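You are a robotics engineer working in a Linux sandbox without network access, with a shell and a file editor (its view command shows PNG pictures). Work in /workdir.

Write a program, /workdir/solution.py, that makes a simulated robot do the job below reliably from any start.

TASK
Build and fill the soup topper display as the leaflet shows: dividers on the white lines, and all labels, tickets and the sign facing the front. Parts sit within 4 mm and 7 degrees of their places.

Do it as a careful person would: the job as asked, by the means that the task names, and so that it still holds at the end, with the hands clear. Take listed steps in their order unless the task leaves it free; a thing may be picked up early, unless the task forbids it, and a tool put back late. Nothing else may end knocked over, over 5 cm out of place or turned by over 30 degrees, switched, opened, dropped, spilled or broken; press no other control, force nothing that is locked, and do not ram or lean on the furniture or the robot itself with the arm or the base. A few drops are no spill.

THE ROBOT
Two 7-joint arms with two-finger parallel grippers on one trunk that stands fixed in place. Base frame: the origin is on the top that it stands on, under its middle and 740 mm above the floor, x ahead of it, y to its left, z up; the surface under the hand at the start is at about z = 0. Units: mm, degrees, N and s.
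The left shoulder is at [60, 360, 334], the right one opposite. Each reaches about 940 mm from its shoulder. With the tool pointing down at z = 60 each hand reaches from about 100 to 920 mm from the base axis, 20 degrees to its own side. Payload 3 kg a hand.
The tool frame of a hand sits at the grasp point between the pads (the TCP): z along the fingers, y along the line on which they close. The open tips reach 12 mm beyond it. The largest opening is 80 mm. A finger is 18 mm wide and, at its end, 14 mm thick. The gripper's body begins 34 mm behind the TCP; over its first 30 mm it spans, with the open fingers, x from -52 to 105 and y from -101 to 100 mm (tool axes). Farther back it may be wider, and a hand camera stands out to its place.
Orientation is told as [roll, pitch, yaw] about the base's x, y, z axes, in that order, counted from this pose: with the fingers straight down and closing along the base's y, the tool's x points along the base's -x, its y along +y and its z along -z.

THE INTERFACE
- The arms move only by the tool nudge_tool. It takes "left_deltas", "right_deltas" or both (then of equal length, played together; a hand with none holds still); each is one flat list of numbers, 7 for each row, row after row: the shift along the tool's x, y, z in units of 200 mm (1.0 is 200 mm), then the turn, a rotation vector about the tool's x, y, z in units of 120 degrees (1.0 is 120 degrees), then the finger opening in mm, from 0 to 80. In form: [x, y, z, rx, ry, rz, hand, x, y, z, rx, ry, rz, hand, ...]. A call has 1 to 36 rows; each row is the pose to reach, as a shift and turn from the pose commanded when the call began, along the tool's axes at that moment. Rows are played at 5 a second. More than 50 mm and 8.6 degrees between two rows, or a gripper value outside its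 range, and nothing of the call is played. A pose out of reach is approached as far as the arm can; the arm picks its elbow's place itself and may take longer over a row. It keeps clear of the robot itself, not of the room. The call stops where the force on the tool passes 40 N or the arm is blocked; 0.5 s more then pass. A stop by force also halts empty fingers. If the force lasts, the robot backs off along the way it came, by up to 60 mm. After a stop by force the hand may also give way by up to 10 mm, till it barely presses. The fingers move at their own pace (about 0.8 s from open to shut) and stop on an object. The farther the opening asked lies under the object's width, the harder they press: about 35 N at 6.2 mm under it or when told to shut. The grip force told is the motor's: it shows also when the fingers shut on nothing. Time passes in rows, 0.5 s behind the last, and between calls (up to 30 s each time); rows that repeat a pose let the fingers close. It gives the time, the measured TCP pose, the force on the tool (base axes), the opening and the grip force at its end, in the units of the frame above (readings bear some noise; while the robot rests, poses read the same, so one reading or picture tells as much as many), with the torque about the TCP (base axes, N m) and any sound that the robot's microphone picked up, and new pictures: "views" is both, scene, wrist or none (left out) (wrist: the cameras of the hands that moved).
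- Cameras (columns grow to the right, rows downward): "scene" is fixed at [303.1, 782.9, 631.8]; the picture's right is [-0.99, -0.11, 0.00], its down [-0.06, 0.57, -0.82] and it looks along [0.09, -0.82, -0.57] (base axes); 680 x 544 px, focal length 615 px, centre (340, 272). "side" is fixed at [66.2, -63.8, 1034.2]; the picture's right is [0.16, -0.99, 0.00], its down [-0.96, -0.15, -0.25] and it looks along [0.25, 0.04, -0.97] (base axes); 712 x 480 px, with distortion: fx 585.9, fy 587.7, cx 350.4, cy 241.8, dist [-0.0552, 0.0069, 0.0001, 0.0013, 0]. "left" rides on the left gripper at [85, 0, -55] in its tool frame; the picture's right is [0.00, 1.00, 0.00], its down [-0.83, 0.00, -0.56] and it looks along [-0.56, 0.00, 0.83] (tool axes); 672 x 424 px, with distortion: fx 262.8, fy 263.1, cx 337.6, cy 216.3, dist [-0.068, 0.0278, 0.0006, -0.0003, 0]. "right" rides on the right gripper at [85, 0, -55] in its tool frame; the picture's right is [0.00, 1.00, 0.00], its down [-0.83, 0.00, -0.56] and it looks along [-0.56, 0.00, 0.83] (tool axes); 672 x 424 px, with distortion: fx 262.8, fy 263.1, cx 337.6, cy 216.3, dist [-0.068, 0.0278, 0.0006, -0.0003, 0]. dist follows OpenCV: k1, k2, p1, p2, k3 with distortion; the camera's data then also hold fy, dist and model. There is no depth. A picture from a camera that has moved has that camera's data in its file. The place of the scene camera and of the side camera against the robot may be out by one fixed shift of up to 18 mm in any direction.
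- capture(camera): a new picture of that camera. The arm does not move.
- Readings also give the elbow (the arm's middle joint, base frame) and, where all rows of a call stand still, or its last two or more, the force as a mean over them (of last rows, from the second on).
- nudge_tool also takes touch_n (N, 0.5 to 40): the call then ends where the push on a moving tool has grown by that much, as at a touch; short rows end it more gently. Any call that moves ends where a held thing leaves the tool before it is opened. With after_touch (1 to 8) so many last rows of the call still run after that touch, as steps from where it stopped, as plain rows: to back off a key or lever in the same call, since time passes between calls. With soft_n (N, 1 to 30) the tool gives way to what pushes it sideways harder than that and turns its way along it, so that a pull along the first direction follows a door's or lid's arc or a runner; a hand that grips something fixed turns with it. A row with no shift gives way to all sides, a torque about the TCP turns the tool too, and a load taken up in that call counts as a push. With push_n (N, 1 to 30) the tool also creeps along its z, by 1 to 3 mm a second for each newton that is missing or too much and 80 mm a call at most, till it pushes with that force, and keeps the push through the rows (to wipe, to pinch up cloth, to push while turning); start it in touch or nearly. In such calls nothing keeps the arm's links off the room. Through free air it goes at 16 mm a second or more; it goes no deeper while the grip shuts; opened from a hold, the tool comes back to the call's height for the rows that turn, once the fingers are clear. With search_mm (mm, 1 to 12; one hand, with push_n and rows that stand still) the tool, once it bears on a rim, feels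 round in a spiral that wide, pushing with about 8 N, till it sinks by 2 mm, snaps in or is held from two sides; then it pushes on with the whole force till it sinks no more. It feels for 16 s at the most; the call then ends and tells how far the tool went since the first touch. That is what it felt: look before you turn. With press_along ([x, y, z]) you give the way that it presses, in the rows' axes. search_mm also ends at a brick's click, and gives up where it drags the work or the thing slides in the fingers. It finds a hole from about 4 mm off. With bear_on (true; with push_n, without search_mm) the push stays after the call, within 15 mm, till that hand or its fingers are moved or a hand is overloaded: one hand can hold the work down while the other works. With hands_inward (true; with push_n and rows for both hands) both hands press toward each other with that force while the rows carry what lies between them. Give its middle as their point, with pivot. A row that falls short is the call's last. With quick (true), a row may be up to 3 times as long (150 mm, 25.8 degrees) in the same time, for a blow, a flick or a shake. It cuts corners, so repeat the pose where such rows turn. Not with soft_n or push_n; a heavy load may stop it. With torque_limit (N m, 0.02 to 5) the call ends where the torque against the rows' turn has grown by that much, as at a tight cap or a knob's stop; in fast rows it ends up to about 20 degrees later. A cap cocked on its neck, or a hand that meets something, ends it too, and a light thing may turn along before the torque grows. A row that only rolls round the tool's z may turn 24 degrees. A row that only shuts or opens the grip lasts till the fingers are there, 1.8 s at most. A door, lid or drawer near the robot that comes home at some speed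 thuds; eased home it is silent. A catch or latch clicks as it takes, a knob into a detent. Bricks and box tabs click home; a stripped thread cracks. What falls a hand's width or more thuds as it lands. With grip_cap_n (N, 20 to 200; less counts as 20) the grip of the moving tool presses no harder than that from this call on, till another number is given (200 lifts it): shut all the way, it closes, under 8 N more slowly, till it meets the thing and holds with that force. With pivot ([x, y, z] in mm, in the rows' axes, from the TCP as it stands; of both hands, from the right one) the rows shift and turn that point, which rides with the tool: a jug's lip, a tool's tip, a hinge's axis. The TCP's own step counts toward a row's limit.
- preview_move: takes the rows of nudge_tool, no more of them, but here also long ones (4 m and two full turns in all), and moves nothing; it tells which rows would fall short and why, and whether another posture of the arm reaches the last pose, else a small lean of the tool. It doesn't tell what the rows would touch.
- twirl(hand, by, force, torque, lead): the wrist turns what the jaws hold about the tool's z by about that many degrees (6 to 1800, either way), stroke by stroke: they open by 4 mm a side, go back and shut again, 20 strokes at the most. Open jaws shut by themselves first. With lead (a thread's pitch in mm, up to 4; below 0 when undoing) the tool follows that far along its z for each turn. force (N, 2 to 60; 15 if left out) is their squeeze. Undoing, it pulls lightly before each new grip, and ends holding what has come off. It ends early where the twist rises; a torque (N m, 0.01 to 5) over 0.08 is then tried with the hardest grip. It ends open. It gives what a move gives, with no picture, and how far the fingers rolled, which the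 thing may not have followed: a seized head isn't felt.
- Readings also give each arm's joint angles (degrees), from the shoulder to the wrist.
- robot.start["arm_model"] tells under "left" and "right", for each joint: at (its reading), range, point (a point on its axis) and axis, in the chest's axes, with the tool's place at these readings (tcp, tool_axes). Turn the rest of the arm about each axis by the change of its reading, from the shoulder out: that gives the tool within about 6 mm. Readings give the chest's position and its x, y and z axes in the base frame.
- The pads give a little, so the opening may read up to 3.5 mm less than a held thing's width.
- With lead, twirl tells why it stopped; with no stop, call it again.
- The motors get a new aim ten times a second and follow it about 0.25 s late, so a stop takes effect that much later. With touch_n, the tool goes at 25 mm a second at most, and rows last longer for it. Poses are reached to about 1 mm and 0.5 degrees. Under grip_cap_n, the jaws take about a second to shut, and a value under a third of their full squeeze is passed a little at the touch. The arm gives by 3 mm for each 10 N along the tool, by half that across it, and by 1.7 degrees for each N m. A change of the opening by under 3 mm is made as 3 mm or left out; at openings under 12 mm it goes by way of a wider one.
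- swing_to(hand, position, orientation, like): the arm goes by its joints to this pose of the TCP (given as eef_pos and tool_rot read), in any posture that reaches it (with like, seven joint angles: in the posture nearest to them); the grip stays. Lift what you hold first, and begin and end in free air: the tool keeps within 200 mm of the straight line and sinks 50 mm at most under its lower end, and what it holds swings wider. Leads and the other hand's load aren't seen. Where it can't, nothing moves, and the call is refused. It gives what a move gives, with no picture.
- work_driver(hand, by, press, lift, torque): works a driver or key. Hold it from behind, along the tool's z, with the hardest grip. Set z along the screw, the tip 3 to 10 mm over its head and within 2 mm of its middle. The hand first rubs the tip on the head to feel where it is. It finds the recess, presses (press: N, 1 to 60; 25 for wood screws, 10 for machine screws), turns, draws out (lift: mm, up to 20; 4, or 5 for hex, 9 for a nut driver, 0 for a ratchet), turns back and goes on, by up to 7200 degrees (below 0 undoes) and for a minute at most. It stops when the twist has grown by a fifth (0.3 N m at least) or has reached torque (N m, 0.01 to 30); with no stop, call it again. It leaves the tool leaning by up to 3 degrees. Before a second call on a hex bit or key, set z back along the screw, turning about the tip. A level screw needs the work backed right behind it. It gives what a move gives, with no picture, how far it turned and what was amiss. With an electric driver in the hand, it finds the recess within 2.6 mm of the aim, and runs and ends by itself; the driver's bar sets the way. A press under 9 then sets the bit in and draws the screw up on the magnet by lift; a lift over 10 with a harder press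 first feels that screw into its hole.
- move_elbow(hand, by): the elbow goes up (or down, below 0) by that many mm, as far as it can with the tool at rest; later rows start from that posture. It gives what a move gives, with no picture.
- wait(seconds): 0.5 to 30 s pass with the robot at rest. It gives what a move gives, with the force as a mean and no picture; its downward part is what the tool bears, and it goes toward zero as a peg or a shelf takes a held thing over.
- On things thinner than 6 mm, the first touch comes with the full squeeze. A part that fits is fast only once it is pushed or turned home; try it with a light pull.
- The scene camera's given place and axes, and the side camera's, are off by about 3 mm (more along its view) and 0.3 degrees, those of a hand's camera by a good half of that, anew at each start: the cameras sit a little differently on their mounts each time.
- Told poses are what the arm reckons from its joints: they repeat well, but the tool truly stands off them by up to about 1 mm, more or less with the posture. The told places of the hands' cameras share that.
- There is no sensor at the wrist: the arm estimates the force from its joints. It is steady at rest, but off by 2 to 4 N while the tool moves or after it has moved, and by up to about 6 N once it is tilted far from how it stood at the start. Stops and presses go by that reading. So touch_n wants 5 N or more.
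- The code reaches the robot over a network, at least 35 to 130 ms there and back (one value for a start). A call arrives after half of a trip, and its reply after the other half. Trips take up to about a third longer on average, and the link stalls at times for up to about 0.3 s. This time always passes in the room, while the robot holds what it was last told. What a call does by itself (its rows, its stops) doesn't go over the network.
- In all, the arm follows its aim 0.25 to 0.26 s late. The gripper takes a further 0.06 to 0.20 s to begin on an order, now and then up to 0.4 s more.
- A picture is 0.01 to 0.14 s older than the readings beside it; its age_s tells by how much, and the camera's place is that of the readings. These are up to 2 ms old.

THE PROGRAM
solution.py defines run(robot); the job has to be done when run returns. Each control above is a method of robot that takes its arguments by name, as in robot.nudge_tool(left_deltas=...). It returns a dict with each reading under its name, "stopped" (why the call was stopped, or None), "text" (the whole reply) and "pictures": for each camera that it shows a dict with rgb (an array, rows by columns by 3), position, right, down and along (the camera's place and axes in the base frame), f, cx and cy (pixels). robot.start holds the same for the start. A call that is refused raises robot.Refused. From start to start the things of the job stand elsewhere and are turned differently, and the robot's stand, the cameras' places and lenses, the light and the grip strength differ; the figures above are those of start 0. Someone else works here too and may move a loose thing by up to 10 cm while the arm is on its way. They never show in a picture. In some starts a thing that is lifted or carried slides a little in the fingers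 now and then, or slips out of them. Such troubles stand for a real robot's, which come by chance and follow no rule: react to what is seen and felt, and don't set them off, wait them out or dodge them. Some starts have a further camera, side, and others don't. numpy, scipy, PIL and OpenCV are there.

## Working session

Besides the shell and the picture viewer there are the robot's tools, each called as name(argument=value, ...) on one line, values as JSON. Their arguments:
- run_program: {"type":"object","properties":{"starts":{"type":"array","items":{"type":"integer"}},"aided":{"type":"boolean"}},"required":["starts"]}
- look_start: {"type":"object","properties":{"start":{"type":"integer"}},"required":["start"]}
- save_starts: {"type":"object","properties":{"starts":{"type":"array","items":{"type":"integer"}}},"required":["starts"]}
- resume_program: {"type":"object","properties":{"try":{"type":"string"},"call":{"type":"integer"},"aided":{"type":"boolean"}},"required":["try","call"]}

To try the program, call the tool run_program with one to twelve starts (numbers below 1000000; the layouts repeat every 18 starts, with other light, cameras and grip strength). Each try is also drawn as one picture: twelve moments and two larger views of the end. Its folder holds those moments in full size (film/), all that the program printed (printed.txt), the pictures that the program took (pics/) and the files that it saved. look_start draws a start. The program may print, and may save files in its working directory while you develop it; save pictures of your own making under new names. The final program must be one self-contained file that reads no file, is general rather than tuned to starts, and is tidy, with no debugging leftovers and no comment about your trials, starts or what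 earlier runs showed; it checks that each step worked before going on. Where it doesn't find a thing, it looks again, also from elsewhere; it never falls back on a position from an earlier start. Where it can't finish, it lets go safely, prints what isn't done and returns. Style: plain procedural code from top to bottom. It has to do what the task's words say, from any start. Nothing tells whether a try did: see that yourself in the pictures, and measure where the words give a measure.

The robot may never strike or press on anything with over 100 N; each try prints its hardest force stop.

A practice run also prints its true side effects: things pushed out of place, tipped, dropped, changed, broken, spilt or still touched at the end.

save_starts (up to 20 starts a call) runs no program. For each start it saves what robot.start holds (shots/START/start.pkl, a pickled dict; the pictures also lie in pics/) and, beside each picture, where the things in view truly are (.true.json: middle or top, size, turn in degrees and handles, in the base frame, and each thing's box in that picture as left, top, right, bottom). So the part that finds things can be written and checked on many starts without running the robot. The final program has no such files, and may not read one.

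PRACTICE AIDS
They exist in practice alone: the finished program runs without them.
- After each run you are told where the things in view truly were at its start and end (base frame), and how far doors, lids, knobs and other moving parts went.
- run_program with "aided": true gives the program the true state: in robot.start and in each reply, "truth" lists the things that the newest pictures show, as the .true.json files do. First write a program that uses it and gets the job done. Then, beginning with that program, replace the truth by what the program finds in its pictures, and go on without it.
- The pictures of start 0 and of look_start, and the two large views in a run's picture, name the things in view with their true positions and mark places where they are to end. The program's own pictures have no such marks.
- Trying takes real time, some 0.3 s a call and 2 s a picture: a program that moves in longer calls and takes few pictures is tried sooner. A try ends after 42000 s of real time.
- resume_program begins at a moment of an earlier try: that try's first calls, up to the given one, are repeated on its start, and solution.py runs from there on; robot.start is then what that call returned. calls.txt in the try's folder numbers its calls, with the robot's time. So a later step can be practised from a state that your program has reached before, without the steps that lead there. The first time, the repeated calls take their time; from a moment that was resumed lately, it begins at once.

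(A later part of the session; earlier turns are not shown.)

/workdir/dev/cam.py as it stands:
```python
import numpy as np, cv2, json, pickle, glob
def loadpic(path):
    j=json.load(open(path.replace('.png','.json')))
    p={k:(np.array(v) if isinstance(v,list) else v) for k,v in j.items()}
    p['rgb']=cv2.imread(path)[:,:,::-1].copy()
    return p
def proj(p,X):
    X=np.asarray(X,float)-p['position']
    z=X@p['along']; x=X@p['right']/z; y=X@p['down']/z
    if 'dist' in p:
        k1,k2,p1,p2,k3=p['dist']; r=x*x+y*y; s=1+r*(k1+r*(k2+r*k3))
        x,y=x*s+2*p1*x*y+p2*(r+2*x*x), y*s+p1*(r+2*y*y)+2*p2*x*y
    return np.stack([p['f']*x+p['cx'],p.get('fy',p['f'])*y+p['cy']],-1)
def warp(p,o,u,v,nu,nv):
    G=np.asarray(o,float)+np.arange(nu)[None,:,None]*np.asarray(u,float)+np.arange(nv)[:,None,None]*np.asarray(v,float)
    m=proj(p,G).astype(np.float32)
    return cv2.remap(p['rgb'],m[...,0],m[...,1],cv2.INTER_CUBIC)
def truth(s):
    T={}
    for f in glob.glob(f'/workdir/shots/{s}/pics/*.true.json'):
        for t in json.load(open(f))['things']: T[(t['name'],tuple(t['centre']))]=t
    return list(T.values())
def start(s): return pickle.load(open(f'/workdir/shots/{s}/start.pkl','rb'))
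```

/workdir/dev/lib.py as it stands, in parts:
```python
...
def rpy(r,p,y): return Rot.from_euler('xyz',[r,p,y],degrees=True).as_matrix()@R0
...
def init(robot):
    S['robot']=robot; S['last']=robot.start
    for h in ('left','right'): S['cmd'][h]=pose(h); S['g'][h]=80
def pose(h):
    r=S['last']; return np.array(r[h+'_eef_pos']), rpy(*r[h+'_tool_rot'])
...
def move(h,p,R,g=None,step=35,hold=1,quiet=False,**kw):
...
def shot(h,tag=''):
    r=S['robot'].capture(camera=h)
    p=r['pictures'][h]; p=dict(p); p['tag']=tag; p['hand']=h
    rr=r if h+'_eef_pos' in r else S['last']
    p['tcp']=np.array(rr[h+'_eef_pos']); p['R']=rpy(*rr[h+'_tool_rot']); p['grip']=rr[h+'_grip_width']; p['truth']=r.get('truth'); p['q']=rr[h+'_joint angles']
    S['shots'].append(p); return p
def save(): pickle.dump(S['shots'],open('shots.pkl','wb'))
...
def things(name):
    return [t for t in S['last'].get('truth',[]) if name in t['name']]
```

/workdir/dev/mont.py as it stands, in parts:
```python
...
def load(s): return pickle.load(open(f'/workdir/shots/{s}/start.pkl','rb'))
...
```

View /workdir/view/a.png

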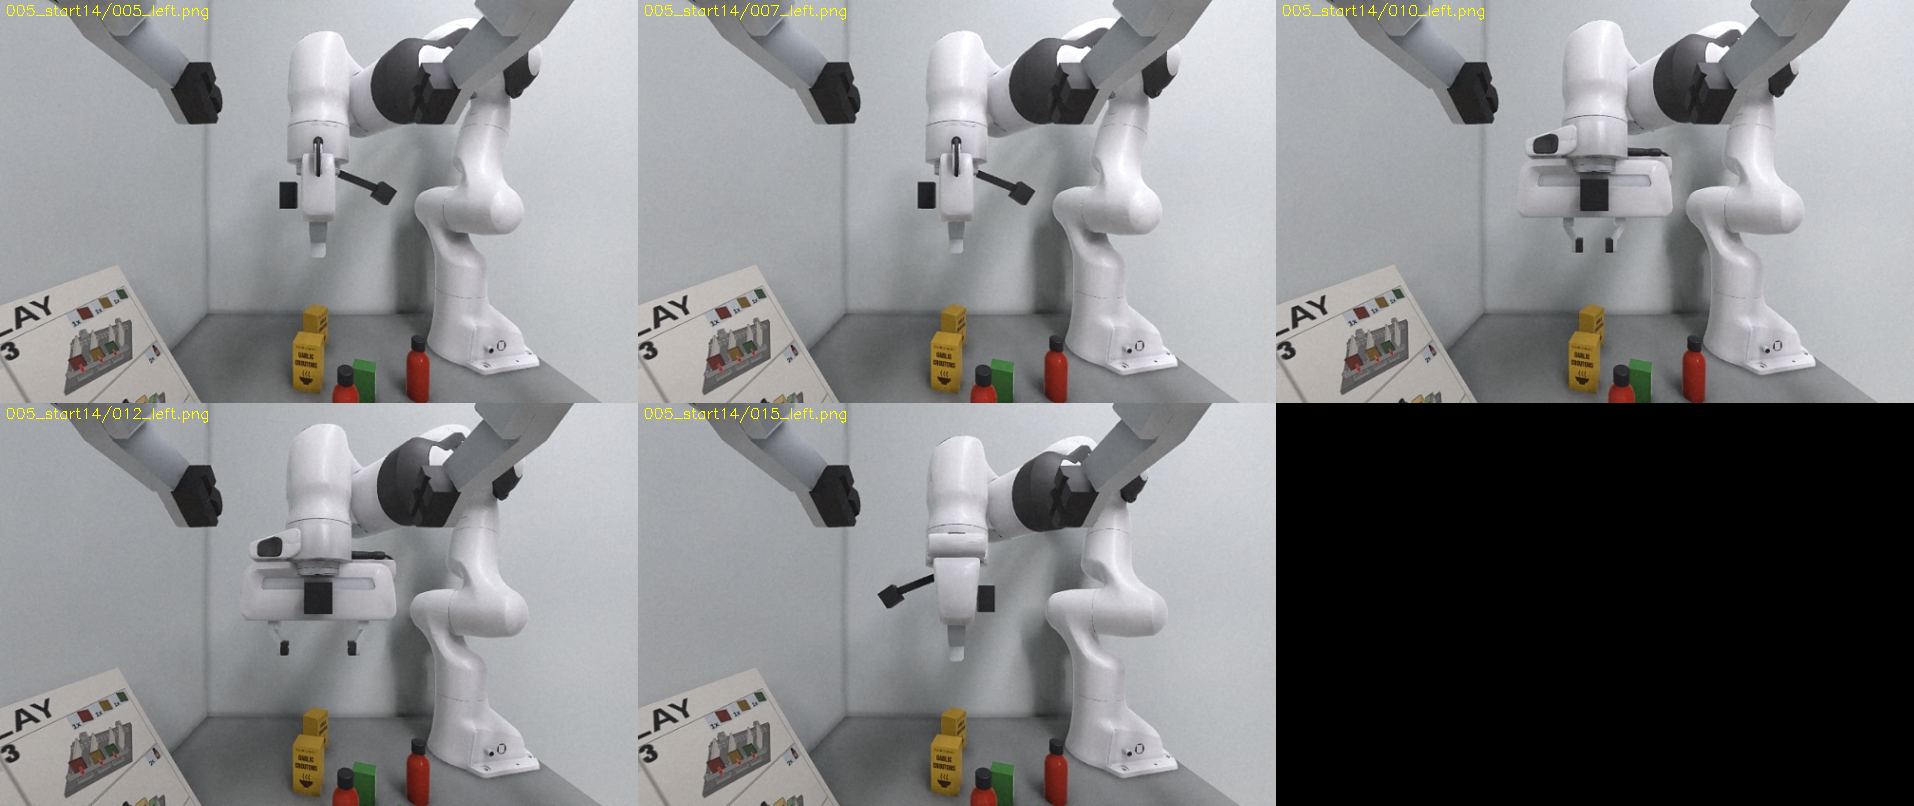

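```bash
cd /workdir/dev; cat > t2.py <<'E'
from cam import *
S=pickle.load(open('/workdir/runs/005_start14/shots.pkl','rb'))
def view(p,y,s=3):
    o=np.array([400+130,y,300+190.])
    im=warp(p,o,[-1/s,0,0],[0,0,-1/s],260*s,210*s)[:,:,::-1].copy()
    for k in range(-120,121,20):
        x=int((130-k)*s); cv2.line(im,(x,0),(x,630),(0,200,200),1); cv2.putText(im,str(k),(x+2,12),0,.35,(0,0,255),1)
    for k in range(-20,181,20):
        y=int((190-k)*s); cv2.line(im,(0,y),(780,y),(0,200,200),1); cv2.putText(im,str(k),(2,y-2),0,.35,(0,0,255),1)
    return im
cv2.imwrite('/workdir/view/a.png',np.hstack([view(S[0],-130),view(S[2],-110+10)]))
E
python3 t2.py
```

```text
(no output)
```

View /workdir/view/a.png

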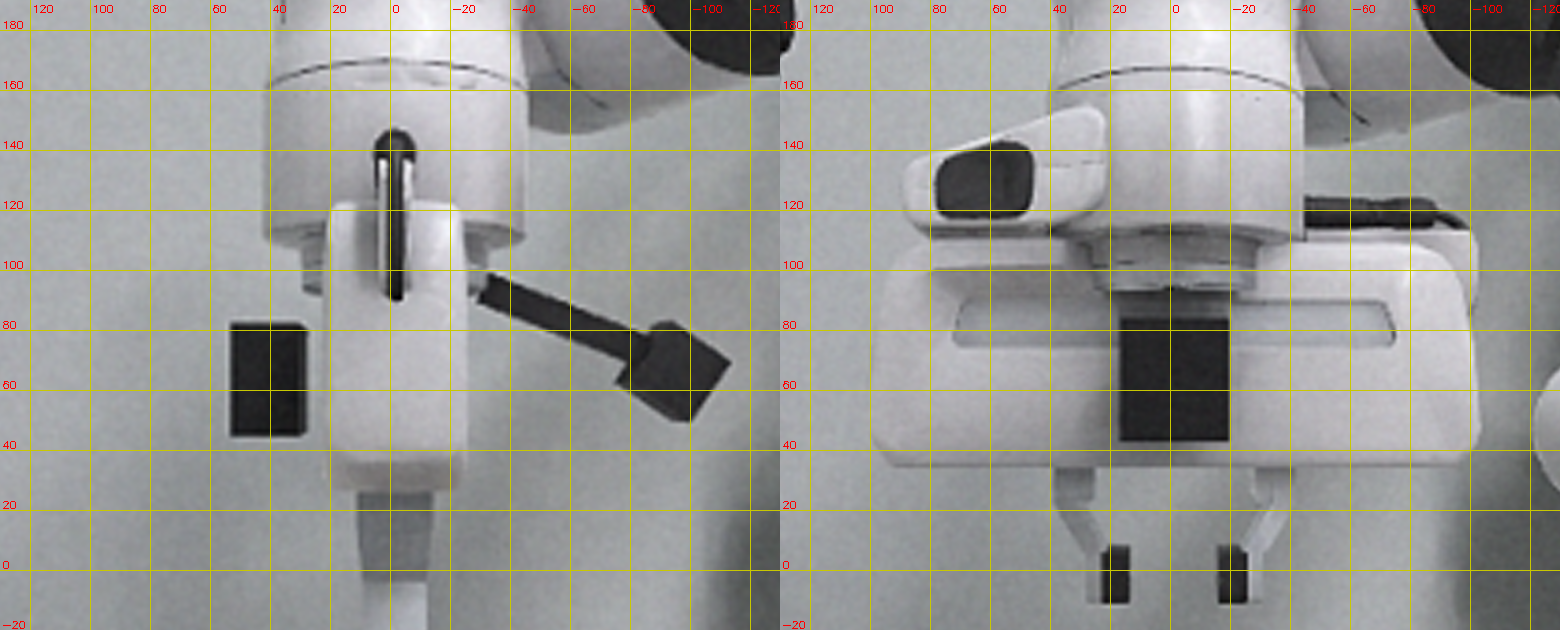

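```bash
cd /workdir
cat > solution.py <<'E'
import sys; sys.path.insert(0,'/workdir/dev')
from lib import *
def rel(name,h):
    p,R=pose(h); c=min(things(name),key=lambda t:np.linalg.norm(np.array(t['centre'])-p))
    print('   rel',name,np.round(np.array(c['centre'])-p,1),c['yaw'],c['tilt'],'w',S['last'][h+'_grip_width'],S['last'][h+'_grasp_force'],S['last']['stopped'],S['last']['time_s'])
def run(robot):
    init(robot); h='right'; q=dict(quiet=True)
    move('left',[480,400,380],rpy(0,0,0),**q); move('left',[330,680,400],rpy(0,0,45),**q); move('left',[100,780,420],rpy(0,0,85),**q)
    move(h,[420,-100,330],rpy(0,0,0),**q); T=shot(h)['truth']
    S['last']=robot.wait(seconds=.5)
    B=np.array([t for t in T if 'display' in t['name']][0]['centre']); B[2]=0
    D=sorted([t for t in T if 'divider' in t['name']],key=lambda t:t['centre'][1])
    for d,y in zip(D[:3],(-36,24,72)):
        c=np.array(d['centre']); R=rpy(0,0,d['yaw']+90); c[2]=44
        move(h,c+[0,0,150],R,g=18,**q); r=move(h,c,R,**q); rel('divider',h)
        move(h,c,R,g=0,hold=3,**q); rel('divider',h)
        move(h,c+[0,0,60],R,**q); rel('divider',h); shot(h,'held')
        move(h,B+[0,y,100],rpy(0,0,0),**q); rel('divider',h)
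        move(h,B+[0,y,66],rpy(0,0,0),**q); rel('divider',h); shot(h,'over')
        move(h,B+[0,y,45],rpy(0,0,0),step=1.5,touch_n=6); rel('divider',h)
        move(h,*S['cmd'][h],g=16,hold=3,**q); move(h,B+[0,y,190],rpy(0,0,0),**q); rel('divider',h)
    move(h,[400,-200,300],rpy(0,0,0),**q); T=shot(h)['truth']; S['last']=robot.wait(seconds=.5)
    for name,z in (('chili',106),('crouton',86)):
      for t in things(name):
        c=np.array(t['centre']); c[2]=z
        if np.hypot(c[0]-60,c[1]+360)<290: continue
        yaw=(t['yaw']+90+90)%180-90 if name=='crouton' else 0
        R=rpy(0,0,yaw)
        move(h,c+[0,0,100],R,g=76,**q); rel(name,h); move(h,c,R,touch_n=8,**q); rel(name,h)
        move(h,c,R,g=0,hold=4,grip_cap_n=20 if name=='crouton' else 200,**q); rel(name,h)
        move(h,c+[0,0,130],R,**q); rel(name,h); shot(h,name)
        move(h,B+[0,0,z+130],R,**q); rel(name,h)
        move(h,c+[0,0,130],R,**q); rel(name,h)
        move(h,c+[0,0,1],R,**q); rel(name,h)
        move(h,c,R,g=76,hold=3,**q); move(h,c+[0,0,130],R,**q)
    save()
E
```

```text
(no output)
```

run_program(starts=[1,3,6,7,9,12], aided=true)

```text
start 1: the program ran to its end; ended at 147 s after 82 calls; force stops 0; side effects: none; picture: runs/006_start1/film.png
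truly, at the start (base frame, mm): lane divider middle [363.0, 312.0, 29.0], turned -95.0 degrees; lane divider middle [359.0, 270.0, 29.0], turned -95.0 degrees; lane divider middle [355.0, 228.0, 29.0], turned -95.0 degrees; lane divider middle [351.0, 186.0, 29.0], turned -95.0 degrees; header sign middle [457.0, 240.0, 83.0], turned -95.0 degrees; herb salt carton middle [257.0, -46.0, 31.0], turned 2.0 degrees; herb salt carton middle [459.0, -130.0, 31.0], turned 4.0 degrees; green price ticket middle [259.0, 258.0, 30.0], turned -95.0 degrees; crouton carton middle [362.0, -148.0, 46.0], turned 70.0 degrees; crouton carton middle [459.0, -331.0, 46.0], turned -45.0 degrees; yellow price ticket middle [265.0, 321.0, 30.0], turned -95.0 degrees; chili oil bottle middle [460.0, -203.0, 53.0], turned 155.0 degrees; chili oil bottle middle [555.0, -295.0, 53.0], turned -112.0 degrees; red price ticket middle [253.0, 195.0, 30.0], turned -95.0 degrees; leaflet middle [645.0, -5.0, 133.0], turned -96.0 degrees; display base middle [418.0, 8.0, 20.0], turned -90.0 degrees
truly, at the end (base frame, mm): lane divider middle [362.0, 312.0, 29.0], turned -95.0 degrees; lane divider middle [417.0, 80.0, 31.0], turned -90.0 degrees; lane divider middle [417.0, 32.0, 31.0], turned -90.0 degrees; lane divider middle [418.0, -28.0, 31.0], turned -90.0 degrees; header sign middle [458.0, 239.0, 83.0], turned -95.0 degrees; herb salt carton middle [257.0, -46.0, 31.0], turned 2.0 degrees; herb salt carton middle [459.0, -130.0, 31.0], turned 4.0 degrees; green price ticket middle [259.0, 258.0, 30.0], turned -95.0 degrees; crouton carton middle [363.0, -149.0, 46.0], turned 70.0 degrees; crouton carton middle [459.0, -332.0, 46.0], turned -45.0 degrees; yellow price ticket middle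 [265.0, 320.0, 30.0], turned -95.0 degrees; chili oil bottle middle [460.0, -202.0, 53.0], turned 156.0 degrees; chili oil bottle middle [555.0, -295.0, 53.0], turned -112.0 degrees; red price ticket middle [253.0, 195.0, 30.0], turned -95.0 degrees; leaflet middle [645.0, -5.0, 133.0], turned -96.0 degrees; display base middle [418.0, 8.0, 20.0], turned -90.0 degrees
 now lies on the row's line, as far along as the tool got 42.1
   rel divider [  -0.7    0.  -158.8] -90.0 0 w 16.2 0.0 None 45.6
   rel divider [  0.   -1.3 -14.6] -95.0 0 w 16.2 0.0 None 49.7
   rel divider [ -0.1   0.1 -14.6] -95.0 0 w 3.1 39.1 None 51.3
   rel divider [ -0.2  -0.1 -14.6] -95.0 0 w 3.1 38.7 None 52.5
   rel divider [ -0.6   0.3 -13.9] -90.0 0 w 3.1 39.0 None 54.5
   rel divider [ -0.5  -0.1 -14.3] -90.0 0 w 3.1 38.8 None 55.5
right [418.  80.  45.] err [-0.2  0.1  0.5] [0.1 0.  0.1] F [2.7, -0.8, 2.0] w 3.1 39.1   59.1
   rel divider [ -0.8  -0.1 -14.5] -90.0 0 w 3.1 39.1 None 59.1
   rel divider [  -1.3    0.2 -159.3] -90.0 0 w 16.2 0.0 None 62.5
   rel chili [  -0.2   -0.4 -152.9] 155.0 0 w 75.6 0.0 None 67.7
   rel chili [  0.    0.1 -53.2] 155.0 0 w 75.6 0.2 None 72.5
   rel chili [  0.    0.1 -53.2] 156.0 0 w 23.5 38.8 None 74.7
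   rel chili [  0.4  -0.1 -53.2] 156.0 0 w 23.5 38.6 None 76.2
   rel chili [  0.    0.1 -52.9] 156.0 0 w 23.5 38.6 None 78.5
   rel chili [  0.2   0.2 -53.2] 156.0 0 w 23.5 39.0 None 80.7
   rel chili [  0.    0.8 -53.5] 156.0 0 w 23.5 38.9 None 82.2
   rel chili [-1.000e-01  8.000e-01 -1.534e+02] -112.0 0 w 75.6 0.0 None 86.7
   rel chili [ -0.3  -0.3 -52.9] -112.0 0 w 75.6 0.1 None 91.5
   rel chili [ -0.3  -0.3 -52.9] -112.0 0 w 23.5 39.5 None 93.7
   rel chili [  0.   -0.5 -52.8] -112.0 0 w 23.5 39.0 None 95.2
   rel chili [ -0.4  -0.1 -52.7] -112.0 0 w 23.5 39.3 None 98.1
   rel chili [ -0.2   0.4 -52.7] -112.0 0 w 23.5 38.9 None 100.9
   rel chili [ -0.7  -0.3 -52.9] -112.0 0 w 23.5 39.1 None 102.4
   rel crouton [  -0.3    0.  -139.9] 70.0 0 w 75.6 0.0 None 107.7
   rel crouton [ -0.3   0.1 -39.9] 70.0 0 w 75.6 0.1 None 112.5
   rel crouton [ -0.5   0.1 -39.9] 70.0 0 w 50.8 19.5 None 115.3
   rel crouton [ -0.5   0.  -40. ] 70.0 0 w 50.8 18.8 None 116.9
   rel crouton [ -0.6   0.5 -39.6] 70.0 0 w 50.8 19.1 None 118.8
   rel crouton [ -0.3   0.3 -39.9] 70.0 0 w 50.8 19.0 None 120.5
   rel crouton [ -0.6   0.2 -40.1] 70.0 0 w 50.8 18.9 None 122.2
   rel crouton [  -0.7    0.2 -140.3] -45.0 0 w 75.8 0.1 None 128.2
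   rel crouton [  0.1  -0.3 -40.4] -45.0 0 w 75.8 0.1 None 132.9
   rel crouton [  0.1  -0.3 -40.5] -45.0 0 w 50.8 18.7 None 135.7
   rel crouton [ -0.1  -0.7 -40.2] -45.0 0 w 50.8 19.2 None 137.3
   rel crouton [ -1.   -0.2 -40.3] -45.0 0 w 50.8 19.2 None 140.1
   rel crouton [  0.3  -0.2 -40.2] -45.0 0 w 50.8 19.0 None 142.9
   rel crouton [ -0.1   0.  -40.2] -45.0 0 w 50.8 19.1 None 144.4

start 3: the program ran to its end; ended at 152 s after 82 calls; force stops 3, the hardest at 70 N; side effects: none; picture: runs/006_start3/film.png
truly, at the start (base frame, mm): lane divider middle [286.0, 307.0, 29.0], turned -97.0 degrees; lane divider middle [281.0, 265.0, 29.0], turned -97.0 degrees; lane divider middle [277.0, 224.0, 29.0], turned -97.0 degrees; lane divider middle [272.0, 182.0, 29.0], turned -97.0 degrees; header sign middle [379.0, 233.0, 83.0], turned -97.0 degrees; herb salt carton middle [201.0, 103.0, 31.0], turned -92.0 degrees; herb salt carton middle [276.0, -152.0, 31.0], turned -47.0 degrees; green price ticket middle [182.0, 256.0, 30.0], turned -97.0 degrees; crouton carton middle [244.0, -11.0, 46.0], turned -135.0 degrees; crouton carton middle [578.0, -325.0, 46.0], turned -1.0 degrees; yellow price ticket middle [189.0, 318.0, 30.0], turned -97.0 degrees; chili oil bottle middle [470.0, -189.0, 53.0], turned -67.0 degrees; chili oil bottle middle [408.0, -356.0, 53.0], turned 51.0 degrees; red price ticket middle [174.0, 193.0, 30.0], turned -97.0 degrees; leaflet middle [652.0, 128.0, 133.0], turned -89.0 degrees; display base middle [418.0, 8.0, 20.0], turned -90.0 degrees
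truly, at the end (base frame, mm): lane divider middle [443.0, 162.0, 24.0], turned -2.0 degrees; lane divider middle [368.0, 227.0, 29.0], turned -91.0 degrees; lane divider middle [368.0, 185.0, 29.0], turned -91.0 degrees; lane divider middle [418.0, -30.0, 31.0], turned -91.0 degrees; header sign middle [465.0, 205.0, 83.0], turned -90.0 degrees; herb salt carton middle [201.0, 96.0, 31.0], turned -105.0 degrees; herb salt carton middle [276.0, -152.0, 31.0], turned -47.0 degrees; green price ticket middle [284.0, 23.0, 6.0], turned 74.0 degrees; crouton carton middle [244.0, -11.0, 46.0], turned -135.0 degrees; crouton carton middle [577.0, -326.0, 46.0], turned -1.0 degrees; yellow price ticket middle [312.0, 14.0, 8.0], turned 96.0 degrees; chili oil bottle middle [471.0, -189.0, 53.0], turned -67.0 degrees; chili oil bottle middle [408.0, -356.0, 53.0], turned 51.0 degrees; red price ticket middle [267.0, 59.0, 20.0], turned 91.0 degrees; display base middle [419.0, 6.0, 20.0], turned -91.0 degrees
): the force on the tool passed its limit at 45 N (the readings are from after the stop); the commanded pose is now the measured one 57.8
right [418.  80.  45.] err [-2.   2.7 38.5] [ 0.5 -1.1  0.3] F [-1.0, 2.9, 1.5] w 3.6 32.7 stopped in row 5 (right hand): the force on the tool changed by as much as was asked; the commanded pose now lies on the row's line, as far along as the tool got  59.4
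   rel divider [51.   1.3  0.5] -89.0 19 w 3.6 32.7 stopped in row 5 (right hand): the force on the tool changed by as much as was asked; the commanded pose now lies on the row's line, as far along as the tool got 59.4
   rel divider [  25.1   82.8 -165.4] -2.0 46 w 15.5 0.0 None 62.6
   rel chili [ 7.000e-01 -1.000e-01 -1.523e+02] -67.0 0 w 75.6 0.1 None 68.0
   rel chili [  1.8   0.6 -53. ] -67.0 0 w 75.6 0.1 None 72.8
   rel chili [  1.8   0.7 -53. ] -67.0 0 w 23.8 31.8 None 74.8
   rel chili [  1.8   0.2 -52.8] -67.0 0 w 23.8 32.5 None 76.4
   rel chili [  1.3  -0.1 -52.5] -67.0 0 w 23.8 32.4 None 78.5
   rel chili [  1.4   0.7 -52.3] -67.0 0 w 23.8 32.4 None 80.5
   rel chili [  1.4   0.4 -52.6] -67.0 0 w 23.8 32.4 None 82.1
   rel chili [   1.8    0.6 -153.5] 51.0 0 w 76.3 0.1 None 87.1
   rel chili [  2.1   0.5 -54. ] 51.0 0 w 76.3 0.1 None 91.9
   rel chili [  2.1   0.5 -54. ] 51.0 0 w 23.8 32.1 None 94.0
   rel chili [  1.6   0.2 -53.5] 51.0 0 w 23.4 31.9 None 95.6
   rel chili [  1.    0.2 -53.7] 51.0 0 w 23.4 32.4 None 98.7
   rel chili [  1.2   0.6 -54.1] 51.0 0 w 23.4 31.6 None 101.7
   rel chili [  1.8   0.4 -53.9] 51.0 0 w 23.4 32.2 None 103.3
   rel crouton [   0.6   -0.7 -140.3] -135.0 0 w 76.3 0.0 None 109.5
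   rel crouton [  1.1   0.6 -40.9] -135.0 0 w 76.3 0.0 None 114.3
   rel crouton [  0.2   0.6 -40.8] -135.0 0 w 50.4 18.3 None 116.8
   rel crouton [  0.4  -0.4 -41.2] -135.0 0 w 50.4 17.9 None 118.5
   rel crouton [  0.   -0.3 -41.1] -135.0 0 w 50.4 17.6 None 120.5
   rel crouton [  0.5  -0.2 -41.2] -135.0 0 w 50.4 18.2 None 122.5
   rel crouton [  0.4  -0.1 -40.7] -135.0 0 w 50.4 17.4 None 124.1
   rel crouton [   1.3    1.4 -139.7] -1.0 0 w 76.3 0.2 None 131.9
   rel crouton [  2.1   1.4 -39.6] -1.0 0 w 76.3 0.1 None 136.7
   rel crouton [  1.1   1.5 -39.6] -1.0 0 w 50.0 17.2 None 139.3
   rel crouton [  1.1   1.1 -39.9] -1.0 0 w 50.0 16.9 None 140.9
   rel crouton [ -0.1   0.5 -39.1] -1.0 0 w 50.0 17.3 None 143.9
   rel crouton [  0.8   1.  -39.6] -1.0 0 w 50.0 17.4 None 146.9
   rel crouton [  0.3   0.6 -39.7] -1.0 0 w 50.0 17.0 None 148.6

start 6: the program ran to its end; ended at 107 s after 62 calls; force stops 0; side effects: none; picture: runs/006_start6/film.png
truly, at the start (base frame, mm): lane divider middle [345.0, 237.0, 29.0], turned -91.0 degrees; lane divider middle [344.0, 195.0, 29.0], turned -91.0 degrees; lane divider middle [343.0, 153.0, 29.0], turned -91.0 degrees; lane divider middle [342.0, 111.0, 29.0], turned -91.0 degrees; header sign middle [444.0, 172.0, 83.0], turned -91.0 degrees; herb salt carton middle [316.0, -421.0, 31.0], turned 174.0 degrees; herb salt carton middle [467.0, -278.0, 31.0], turned -153.0 degrees; green price ticket middle [246.0, 176.0, 30.0], turned -91.0 degrees; crouton carton middle [486.0, -361.0, 46.0], turned -52.0 degrees; crouton carton middle [169.0, -227.0, 46.0], turned -100.0 degrees; yellow price ticket middle [247.0, 239.0, 30.0], turned -91.0 degrees; chili oil bottle middle [349.0, -192.0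, 53.0], turned 6.0 degrees; chili oil bottle middle [344.0, -319.0, 53.0], turned -36.0 degrees; red price ticket middle [244.0, 114.0, 30.0], turned -91.0 degrees; leaflet middle [585.0, 32.0, 133.0], turned -88.0 degrees; display base middle [368.0, -42.0, 20.0], turned -90.0 degrees
truly, at the end (base frame, mm): lane divider middle [345.0, 237.0, 29.0], turned -91.0 degrees; lane divider middle [369.0, 30.0, 31.0], turned -90.0 degrees; lane divider middle [368.0, -18.0, 31.0], turned -90.0 degrees; lane divider middle [369.0, -78.0, 31.0], turned -90.0 degrees; header sign middle [444.0, 171.0, 83.0], turned -91.0 degrees; herb salt carton middle [316.0, -421.0, 31.0], turned 174.0 degrees; herb salt carton middle [467.0, -278.0, 31.0], turned -153.0 degrees; green price ticket middle [246.0, 176.0, 30.0], turned -91.0 degrees; crouton carton middle [485.0, -360.0, 46.0], turned -52.0 degrees; crouton carton middle [169.0, -227.0, 46.0], turned -100.0 degrees; yellow price ticket middle [247.0, 239.0, 30.0], turned -91.0 degrees; chili oil bottle middle [349.0, -192.0, 53.0], turned 6.0 degrees; chili oil bottle middle [344.0, -319.0, 53.0], turned -36.0 degrees; red price ticket middle [245.0, 113.0, 30.0], turned -91.0 degrees; display base middle [368.0, -42.0, 20.0], turned -90.0 degrees; leaflet middle [585.0, 32.0, 133.0], turned -88.0 degrees
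y as much as was asked; the commanded pose now lies on the row's line, as far along as the tool got 26.1
   rel divider [ 2.300e+00  1.000e-01 -1.594e+02] -90.0 0 w 16.4 0.1 None 29.5
   rel divider [  0.2   0.2 -14.9] -91.0 0 w 16.4 0.0 None 33.7
   rel divider [  0.2   0.2 -14.9] -91.0 0 w 3.4 36.7 None 35.3
   rel divider [  0.5  -0.5 -14.8] -91.0 0 w 3.4 37.1 None 36.5
   rel divider [  0.3   0.2 -15. ] -90.0 0 w 3.4 37.1 None 38.5
   rel divider [  1.3   0.1 -14.8] -90.0 0 w 3.4 37.1 None 39.5
right [368. -18.  45.] err [-0.3 -0.1  1.1] [-0.2  0.  -0.1] F [1.3, 0.6, -0.9] w 3.4 36.9   43.2
   rel divider [  0.3   0.1 -15.1] -90.0 0 w 3.4 36.9 None 43.2
   rel divider [ 1.000e-01  1.000e-01 -1.593e+02] -90.0 0 w 16.4 0.1 None 46.6
   rel divider [ -0.2   0.2 -14.1] -91.0 0 w 16.4 0.1 None 50.6
   rel divider [ -0.1   0.  -15.2] -91.0 0 w 3.4 37.2 None 52.2
   rel divider [  0.1   0.2 -15.3] -91.0 0 w 3.4 36.9 None 53.4
   rel divider [  0.1  -0.2 -15.1] -90.0 0 w 3.4 36.9 None 55.3
   rel divider [  0.8   0.2 -15.7] -90.0 0 w 3.4 37.1 None 56.3
right [368.  30.  45.] err [ 0.4 -0.4  1.3] [-0.1 -0.1 -0.1] F [-0.5, 0.7, 1.0] w 3.4 36.8 stopped in row 15 (right hand): the force on the tool changed by as much as was asked; the commanded pose now lies on the row's line, as far along as the tool got  60.0
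   rel divider [  0.6   0.4 -15.3] -90.0 0 w 3.4 36.8 stopped in row 15 (right hand): the force on the tool changed by as much as was asked; the commanded pose now lies on the row's line, as far along as the tool got 60.0
   rel divider [   1.7    0.2 -159.2] -90.0 0 w 16.4 0.1 None 63.4
   rel chili [   0.3   -0.3 -153. ] 6.0 0 w 76.0 0.0 None 68.6
   rel chili [ -0.3  -0.3 -52.8] 6.0 0 w 76.0 0.1 None 73.4
   rel chili [ -0.3  -0.3 -52.8] 6.0 0 w 23.6 36.7 None 75.6
   rel chili [ -0.5   0.1 -53.2] 6.0 0 w 23.6 37.4 None 77.2
   rel chili [  0.3  -0.5 -52.8] 6.0 0 w 23.6 37.0 None 79.1
   rel chili [  0.4  -0.4 -52.5] 6.0 0 w 23.6 36.4 None 80.9
   rel chili [  0.3  -1.  -53.4] 6.0 0 w 23.6 37.2 None 82.5
   rel crouton [   0.3    0.6 -139.5] -52.0 0 w 76.0 0.2 None 87.8
   rel crouton [  0.2  -0.8 -39.8] -52.0 0 w 76.0 0.1 None 92.5
   rel crouton [ -0.7  -0.4 -39.9] -52.0 0 w 50.5 17.3 None 95.3
   rel crouton [ -1.   -0.3 -39.2] -52.0 0 w 50.5 17.2 None 96.9
   rel crouton [ -0.3  -0.1 -40. ] -52.0 0 w 50.5 17.4 None 99.8
   rel crouton [ -0.7  -0.7 -40. ] -52.0 0 w 50.5 17.7 None 102.6
   rel crouton [ -0.4  -0.5 -39.4] -52.0 0 w 50.5 16.7 None 104.2

start 7: the program ran to its end; ended at 126 s after 72 calls; force stops 0; side effects: none; picture: runs/006_start7/film.png
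truly, at the start (base frame, mm): lane divider middle [414.0, 301.0, 29.0], turned -103.0 degrees; lane divider middle [404.0, 260.0, 29.0], turned -103.0 degrees; lane divider middle [395.0, 219.0, 29.0], turned -103.0 degrees; lane divider middle [386.0, 178.0, 29.0], turned -103.0 degrees; header sign middle [497.0, 217.0, 83.0], turned -103.0 degrees; herb salt carton middle [544.0, -177.0, 31.0], turned -97.0 degrees; herb salt carton middle [213.0, -276.0, 31.0], turned 73.0 degrees; green price ticket middle [304.0, 261.0, 30.0], turned -103.0 degrees; crouton carton middle [246.0, -68.0, 46.0], turned -108.0 degrees; crouton carton middle [313.0, -281.0, 46.0], turned 171.0 degrees; yellow price ticket middle [318.0, 323.0, 30.0], turned -103.0 degrees; chili oil bottle middle [460.0, -260.0, 53.0], turned 49.0 degrees; chili oil bottle middle [314.0, -168.0, 53.0], turned -114.0 degrees; red price ticket middle [290.0, 200.0, 30.0], turned -103.0 degrees; leaflet middle [667.0, 87.0, 133.0], turned -88.0 degrees; parts block middle [400.0, 239.0, 18.0], turned -103.0 degrees
truly, at the end (base frame, mm): lane divider middle [414.0, 300.0, 29.0], turned -103.0 degrees; lane divider middle [418.0, 80.0, 31.0], turned -90.0 degrees; lane divider middle [418.0, 32.0, 31.0], turned -90.0 degrees; lane divider middle [418.0, -28.0, 31.0], turned -90.0 degrees; header sign middle [497.0, 217.0, 83.0], turned -103.0 degrees; herb salt carton middle [544.0, -177.0, 31.0], turned -97.0 degrees; herb salt carton middle [213.0, -276.0, 31.0], turned 73.0 degrees; green price ticket middle [304.0, 261.0, 30.0], turned -103.0 degrees; crouton carton middle [246.0, -68.0, 46.0], turned -108.0 degrees; crouton carton middle [313.0, -281.0, 46.0], turned 171.0 degrees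; yellow price ticket middle [318.0, 322.0, 30.0], turned -103.0 degrees; chili oil bottle middle [461.0, -261.0, 53.0], turned 48.0 degrees; chili oil bottle middle [313.0, -168.0, 53.0], turned -114.0 degrees; red price ticket middle [290.0, 200.0, 30.0], turned -103.0 degrees; display base middle [418.0, 8.0, 20.0], turned -90.0 degrees; parts block middle [399.0, 239.0, 18.0], turned -103.0 degrees
0.1   0.2 -15.7] -90.0 0 w 3.3 37.9 None 38.5
right [418.  32.  45.] err [ 0.1  0.1 14.4] [-0.   0.2  0.1] F [0.1, -0.8, -0.2] w 3.3 38.4 stopped in row 6 (right hand): the force on the tool changed by as much as was asked; the commanded pose now lies on the row's line, as far along as the tool got  40.5
   rel divider [ -0.1  -0.1 -15.4] -90.0 0 w 3.3 38.4 stopped in row 6 (right hand): the force on the tool changed by as much as was asked; the commanded pose now lies on the row's line, as far along as the tool got 40.5
   rel divider [   0.9   -0.3 -159.4] -90.0 0 w 16.3 0.1 None 43.9
   rel divider [ -0.6  -0.9 -15.3] -103.0 0 w 16.3 0.2 None 48.1
   rel divider [ -0.7   0.3 -15.4] -103.0 1 w 3.3 38.3 None 49.7
   rel divider [ -0.3   0.  -14.8] -103.0 0 w 3.3 38.0 None 51.0
   rel divider [ -0.3   0.8 -15.4] -90.0 0 w 3.3 38.0 None 53.2
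   rel divider [  0.    0.7 -14.8] -90.0 0 w 3.3 37.9 None 54.2
right [418.  80.  45.] err [0.2 0.1 1.4] [-0.2 -0.2 -0.1] F [-1.3, -1.5, 3.3] w 3.3 38.0   57.9
   rel divider [ -0.2  -0.1 -15.4] -90.0 0 w 3.3 38.0 None 57.9
   rel divider [   1.2    0.3 -159. ] -90.0 0 w 16.3 0.0 None 61.3
   rel chili [   1.5    0.5 -152.8] 49.0 0 w 75.9 0.1 None 66.8
   rel chili [  1.6  -0.7 -52.6] 49.0 0 w 75.9 0.0 None 71.6
   rel chili [  1.7  -0.6 -52.8] 49.0 1 w 23.8 38.0 None 74.0
   rel chili [  1.8   0.1 -52.8] 49.0 1 w 23.8 37.7 None 75.7
   rel chili [  2.   -0.3 -53.2] 49.0 1 w 23.8 38.1 None 78.2
   rel chili [  1.5  -0.8 -53.1] 49.0 1 w 23.8 37.6 None 80.6
   rel chili [  2.4   0.2 -52.3] 49.0 1 w 23.8 37.2 None 82.2
   rel chili [   1.2    0.2 -153.2] -114.0 0 w 75.9 0.0 None 87.2
   rel chili [  0.4   0.  -52.8] -114.0 0 w 75.9 0.0 None 92.0
   rel chili [  0.4   0.1 -52.7] -114.0 0 w 23.8 37.9 None 94.2
   rel chili [ -0.1   0.5 -52.5] -114.0 0 w 23.8 38.2 None 95.8
   rel chili [ -0.5   0.7 -53.1] -113.0 0 w 23.8 38.6 None 98.0
   rel chili [ -0.6   0.3 -52.4] -114.0 0 w 23.8 38.1 None 100.0
   rel chili [ -0.2   0.3 -53. ] -114.0 0 w 23.8 38.1 None 101.6
   rel crouton [   1.2   -0.7 -139.8] -108.0 0 w 75.9 0.0 None 106.2
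   rel crouton [  0.6  -0.4 -39.4] -108.0 0 w 75.9 0.0 None 111.0
   rel crouton [  0.5   0.4 -39.4] -108.0 0 w 50.8 18.6 None 113.8
   rel crouton [  0.   -0.3 -39.2] -108.0 0 w 50.8 18.6 None 116.0
   rel crouton [  0.    0.2 -39. ] -108.0 0 w 50.8 18.2 None 118.1
   rel crouton [  0.   -0.2 -39.2] -108.0 0 w 50.8 19.0 None 120.1
   rel crouton [  0.4  -0.4 -38.9] -108.0 0 w 50.8 18.4 None 122.3

start 9: the program ran to its end; ended at 129 s after 72 calls; force stops 0; side effects: none; picture: runs/006_start9/film.png
truly, at the start (base frame, mm): lane divider middle [362.0, 353.0, 29.0], turned -70.0 degrees; lane divider middle [377.0, 313.0, 29.0], turned -70.0 degrees; lane divider middle [391.0, 274.0, 29.0], turned -70.0 degrees; lane divider middle [406.0, 235.0, 29.0], turned -70.0 degrees; header sign middle [478.0, 329.0, 83.0], turned -70.0 degrees; herb salt carton middle [300.0, -163.0, 31.0], turned -73.0 degrees; herb salt carton middle [161.0, -27.0, 31.0], turned -150.0 degrees; green price ticket middle [292.0, 260.0, 30.0], turned -70.0 degrees; crouton carton middle [422.0, -418.0, 46.0], turned -27.0 degrees; crouton carton middle [573.0, -341.0, 46.0], turned -158.0 degrees; yellow price ticket middle [270.0, 319.0, 30.0], turned -70.0 degrees; chili oil bottle middle [204.0, -286.0, 53.0], turned 34.0 degrees; chili oil bottle middle [425.0, -249.0, 53.0], turned 89.0 degrees; red price ticket middle [314.0, 201.0, 30.0], turned -70.0 degrees; leaflet middle [678.0, -10.0, 133.0], turned -91.0 degrees; display base middle [418.0, 8.0, 20.0], turned -90.0 degrees
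truly, at the end (base frame, mm): lane divider middle [362.0, 353.0, 29.0], turned -70.0 degrees; lane divider middle [419.0, 80.0, 31.0], turned -90.0 degrees; lane divider middle [418.0, 32.0, 31.0], turned -90.0 degrees; lane divider middle [418.0, -28.0, 31.0], turned -90.0 degrees; header sign middle [478.0, 329.0, 83.0], turned -70.0 degrees; herb salt carton middle [300.0, -163.0, 31.0], turned -73.0 degrees; herb salt carton middle [161.0, -27.0, 31.0], turned -150.0 degrees; green price ticket middle [292.0, 260.0, 30.0], turned -70.0 degrees; crouton carton middle [422.0, -418.0, 46.0], turned -27.0 degrees; crouton carton middle [573.0, -341.0, 46.0], turned -158.0 degrees; yellow price ticket middle [270.0, 319.0, 30.0], turned -70.0 degrees; chili oil bottle middle [204.0, -286.0, 53.0], turned 34.0 degrees; chili oil bottle middle [425.0, -250.0, 53.0], turned 89.0 degrees; red price ticket middle [314.0, 201.0, 30.0], turned -70.0 degrees; leaflet middle [678.0, -10.0, 133.0], turned -91.0 degrees; display base middle [418.0, 8.0, 20.0], turned -90.0 degrees
0.8   0.9 -15. ] -90.0 0 w 3.4 36.3 stopped in row 7 (right hand): the force on the tool changed by as much as was asked; the commanded pose now lies on the row's line, as far along as the tool got 40.5
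   rel divider [   0.5    0.3 -159.1] -90.0 0 w 16.2 0.0 None 43.6
   rel divider [  1.1   1.1 -15.2] -70.0 0 w 16.2 0.1 None 47.9
   rel divider [  1.    1.1 -15.4] -70.0 0 w 3.4 36.2 None 49.4
   rel divider [  0.2   1.2 -14.8] -70.0 0 w 3.4 36.0 None 50.6
   rel divider [  1.3   1.1 -15.1] -90.0 0 w 3.4 36.1 None 52.8
   rel divider [  0.8   0.9 -14.8] -90.0 0 w 3.4 35.9 None 53.7
right [418.  80.  45.] err [-0.5 -0.1 14.4] [ 0.1 -0.1  0.1] F [3.0, -1.8, -0.9] w 3.4 36.7 stopped in row 7 (right hand): the force on the tool changed by as much as was asked; the commanded pose now lies on the row's line, as far along as the tool got  55.7
   rel divider [  1.5   1.1 -15.4] -90.0 0 w 3.4 36.7 stopped in row 7 (right hand): the force on the tool changed by as much as was asked; the commanded pose now lies on the row's line, as far along as the tool got 55.7
   rel divider [   1.1    0.  -159.6] -90.0 1 w 16.2 0.1 None 58.8
   rel chili [   0.2   -0.3 -153.7] 89.0 0 w 76.0 0.1 None 64.0
   rel chili [  0.1  -0.3 -53.5] 89.0 0 w 76.0 0.0 None 68.7
   rel chili [  0.1  -0.3 -53.5] 89.0 0 w 22.8 36.0 None 70.8
   rel chili [ -0.5   0.  -53.7] 89.0 0 w 22.8 36.0 None 72.4
   rel chili [ -0.8   0.1 -53. ] 89.0 1 w 22.8 36.0 None 74.8
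   rel chili [ -0.6   0.3 -53.3] 88.0 1 w 22.8 35.7 None 77.1
   rel chili [  0.1  -0.2 -53.6] 89.0 1 w 22.8 36.4 None 78.7
   rel crouton [  -0.3    0.2 -140.7] -27.0 0 w 76.4 0.0 None 84.1
   rel crouton [  0.1  -0.1 -40.5] -27.0 0 w 76.4 0.0 None 88.8
   rel crouton [  0.1  -0.1 -40.5] -27.0 0 w 50.1 20.3 None 91.6
   rel crouton [  0.   -0.1 -40.1] -27.0 0 w 49.8 18.9 None 93.1
   rel crouton [ -0.3   0.4 -39.9] -27.0 0 w 49.8 19.4 None 96.5
   rel crouton [  0.2  -0.1 -40.7] -27.0 0 w 49.8 18.8 None 99.9
   rel crouton [  0.2  -0.2 -40.1] -27.0 0 w 49.8 19.4 None 101.4
   rel crouton [  -0.2   -0.3 -140.7] -158.0 0 w 75.9 0.1 None 109.0
   rel crouton [ -0.2   0.  -40.6] -158.0 0 w 75.9 0.0 None 113.7
   rel crouton [  0.9   0.  -40.5] -158.0 0 w 49.3 17.7 None 116.7
   rel crouton [  0.5   0.2 -40.4] -158.0 0 w 49.3 17.6 None 118.2
   rel crouton [  0.3   0.4 -40.9] -158.0 0 w 49.3 17.6 None 121.2
   rel crouton [ -0.1   0.7 -39.9] -158.0 0 w 49.3 17.4 None 124.1
   rel crouton [  0.2  -0.2 -40.6] -158.0 0 w 49.3 17.6 None 125.7

start 12: the program ran to its end; ended at 133 s after 72 calls; force stops 0; side effects: none; picture: runs/006_start12/film.png
truly, at the start (base frame, mm): lane divider middle [374.0, 336.0, 29.0], turned -103.0 degrees; lane divider middle [365.0, 295.0, 29.0], turned -103.0 degrees; lane divider middle [355.0, 255.0, 29.0], turned -103.0 degrees; lane divider middle [345.0, 214.0, 29.0], turned -103.0 degrees; header sign middle [457.0, 252.0, 83.0], turned -103.0 degrees; herb salt carton middle [430.0, -139.0, 31.0], turned -145.0 degrees; herb salt carton middle [317.0, -165.0, 31.0], turned 18.0 degrees; green price ticket middle [264.0, 298.0, 30.0], turned -103.0 degrees; crouton carton middle [235.0, -347.0, 46.0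], turned -105.0 degrees; crouton carton middle [455.0, -278.0, 46.0], turned -158.0 degrees; yellow price ticket middle [279.0, 359.0, 30.0], turned -103.0 degrees; chili oil bottle middle [412.0, -381.0, 53.0], turned -140.0 degrees; chili oil bottle middle [661.0, -313.0, 53.0], turned -36.0 degrees; red price ticket middle [250.0, 237.0, 30.0], turned -103.0 degrees; leaflet middle [668.0, 16.0, 133.0], turned -88.0 degrees; display base middle [418.0, 8.0, 20.0], turned -90.0 degrees
truly, at the end (base frame, mm): lane divider middle [375.0, 328.0, 29.0], turned -100.0 degrees; lane divider middle [418.0, 81.0, 31.0], turned -90.0 degrees; lane divider middle [417.0, 32.0, 31.0], turned -90.0 degrees; lane divider middle [418.0, -28.0, 31.0], turned -90.0 degrees; header sign middle [464.0, 248.0, 83.0], turned -100.0 degrees; herb salt carton middle [430.0, -139.0, 31.0], turned -145.0 degrees; herb salt carton middle [317.0, -165.0, 31.0], turned 18.0 degrees; green price ticket middle [268.0, 283.0, 30.0], turned -100.0 degrees; crouton carton middle [235.0, -347.0, 46.0], turned -105.0 degrees; crouton carton middle [455.0, -278.0, 46.0], turned -158.0 degrees; yellow price ticket middle [278.0, 345.0, 30.0], turned -100.0 degrees; chili oil bottle middle [411.0, -381.0, 53.0], turned -138.0 degrees; chili oil bottle middle [661.0, -313.0, 53.0], turned -32.0 degrees; red price ticket middle [258.0, 221.0, 30.0], turned -100.0 degrees; display base middle [418.0, 8.0, 20.0], turned -90.0 degrees; leaflet middle [668.0, 16.0, 133.0], turned -88.0 degrees
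one 29.0
   rel divider [ -0.3  -0.4 -13.9] -103.0 0 w 19.0 0.0 None 33.3
   rel divider [ -0.3  -0.5 -13.8] -103.0 0 w 3.4 37.0 None 35.1
   rel divider [ -0.5   0.1 -13.8] -103.0 0 w 3.4 36.8 None 36.3
   rel divider [ -0.7   0.  -13.7] -90.0 0 w 3.4 37.0 None 38.6
   rel divider [ -0.7   0.1 -13.3] -90.0 0 w 3.4 37.3 None 39.6
right [418.  32.  45.] err [-0.4  0.1 -0.1] [-0.2 -0.   0.2] F [-1.0, 0.2, 1.3] w 3.4 37.1   43.3
   rel divider [ -0.6  -0.1 -13.9] -90.0 0 w 3.4 37.1 None 43.3
   rel divider [-1.300e+00 -1.000e-01 -1.587e+02] -90.0 0 w 16.3 0.0 None 46.6
   rel divider [ -0.9   0.1 -13.6] -103.0 0 w 16.3 0.1 None 51.0
   rel divider [ -0.8   0.1 -13.6] -103.0 0 w 3.4 37.6 None 52.8
   rel divider [ -0.1   0.  -13.2] -103.0 0 w 3.4 36.9 None 54.0
   rel divider [ -0.4   0.2 -13.5] -90.0 0 w 3.4 36.6 None 56.2
   rel divider [ -0.7  -0.3 -13.9] -90.0 0 w 3.4 37.1 None 57.2
right [418.  80.  45.] err [ 0.  -0.1 -0.2] [-0.4  0.   0. ] F [-1.0, -0.2, 0.4] w 3.4 36.5   60.9
   rel divider [  0.    0.1 -13.8] -90.0 0 w 3.4 36.5 None 60.9
   rel divider [  -0.2    0.8 -158.7] -90.0 3 w 16.3 0.1 None 64.3
   rel chili [-3.00e-01  1.00e-01 -1.54e+02] -140.0 0 w 75.8 0.1 None 70.0
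   rel chili [ -0.2  -0.1 -54.4] -140.0 0 w 75.8 0.1 None 74.8
   rel chili [ -0.2  -0.1 -54.3] -140.0 0 w 23.5 37.1 None 77.0
   rel chili [ -0.8   0.3 -53.8] -140.0 0 w 23.5 37.0 None 78.6
   rel chili [ -0.4  -0.2 -54.4] -140.0 0 w 23.5 37.2 None 81.8
   rel chili [ -1.   -0.1 -57.4] -138.0 0 w 23.5 36.7 None 85.0
   rel chili [ -1.6   0.3 -56.8] -138.0 0 w 23.5 37.0 None 86.6
   rel chili [  -0.3   -0.8 -152.9] -36.0 0 w 75.5 0.1 None 92.0
   rel chili [ -0.2  -0.1 -53.4] -36.0 0 w 75.5 0.1 None 96.8
   rel chili [ -0.2  -0.1 -53.3] -36.0 0 w 23.8 37.0 None 99.0
   rel chili [  0.6  -0.6 -53.5] -36.0 1 w 23.8 36.4 None 100.5
   rel chili [  0.1   0.  -54.2] -32.0 0 w 23.5 37.0 None 103.8
   rel chili [  0.4  -0.4 -54.4] -32.0 0 w 23.5 36.6 None 107.0
   rel chili [  0.   -0.6 -53.4] -32.0 0 w 23.5 37.4 None 108.6
   rel crouton [  -0.2   -0.2 -140.9] -158.0 0 w 75.8 0.0 None 114.4
   rel crouton [ -0.2   0.1 -40.7] -158.0 0 w 75.8 0.0 None 119.2
   rel crouton [ -0.3   0.1 -40.7] -158.0 0 w 50.7 17.1 None 122.0
   rel crouton [ -0.1  -0.5 -40.9] -158.0 0 w 50.7 17.3 None 123.5
   rel crouton [ -0.1  -0.2 -40.7] -158.0 0 w 50.7 17.1 None 126.2
   rel crouton [ -0.4  -0.7 -40.8] -158.0 0 w 50.7 16.8 None 128.8
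   rel crouton [  0.2   0.2 -40.8] -158.0 0 w 50.7 17.8 None 130.4
```

```bash
cd /workdir; ls runs
```

```text
002_start0
003_start14
004_start14
005_start14
006_start1
006_start12
006_start3
006_start6
006_start7
006_start9
```

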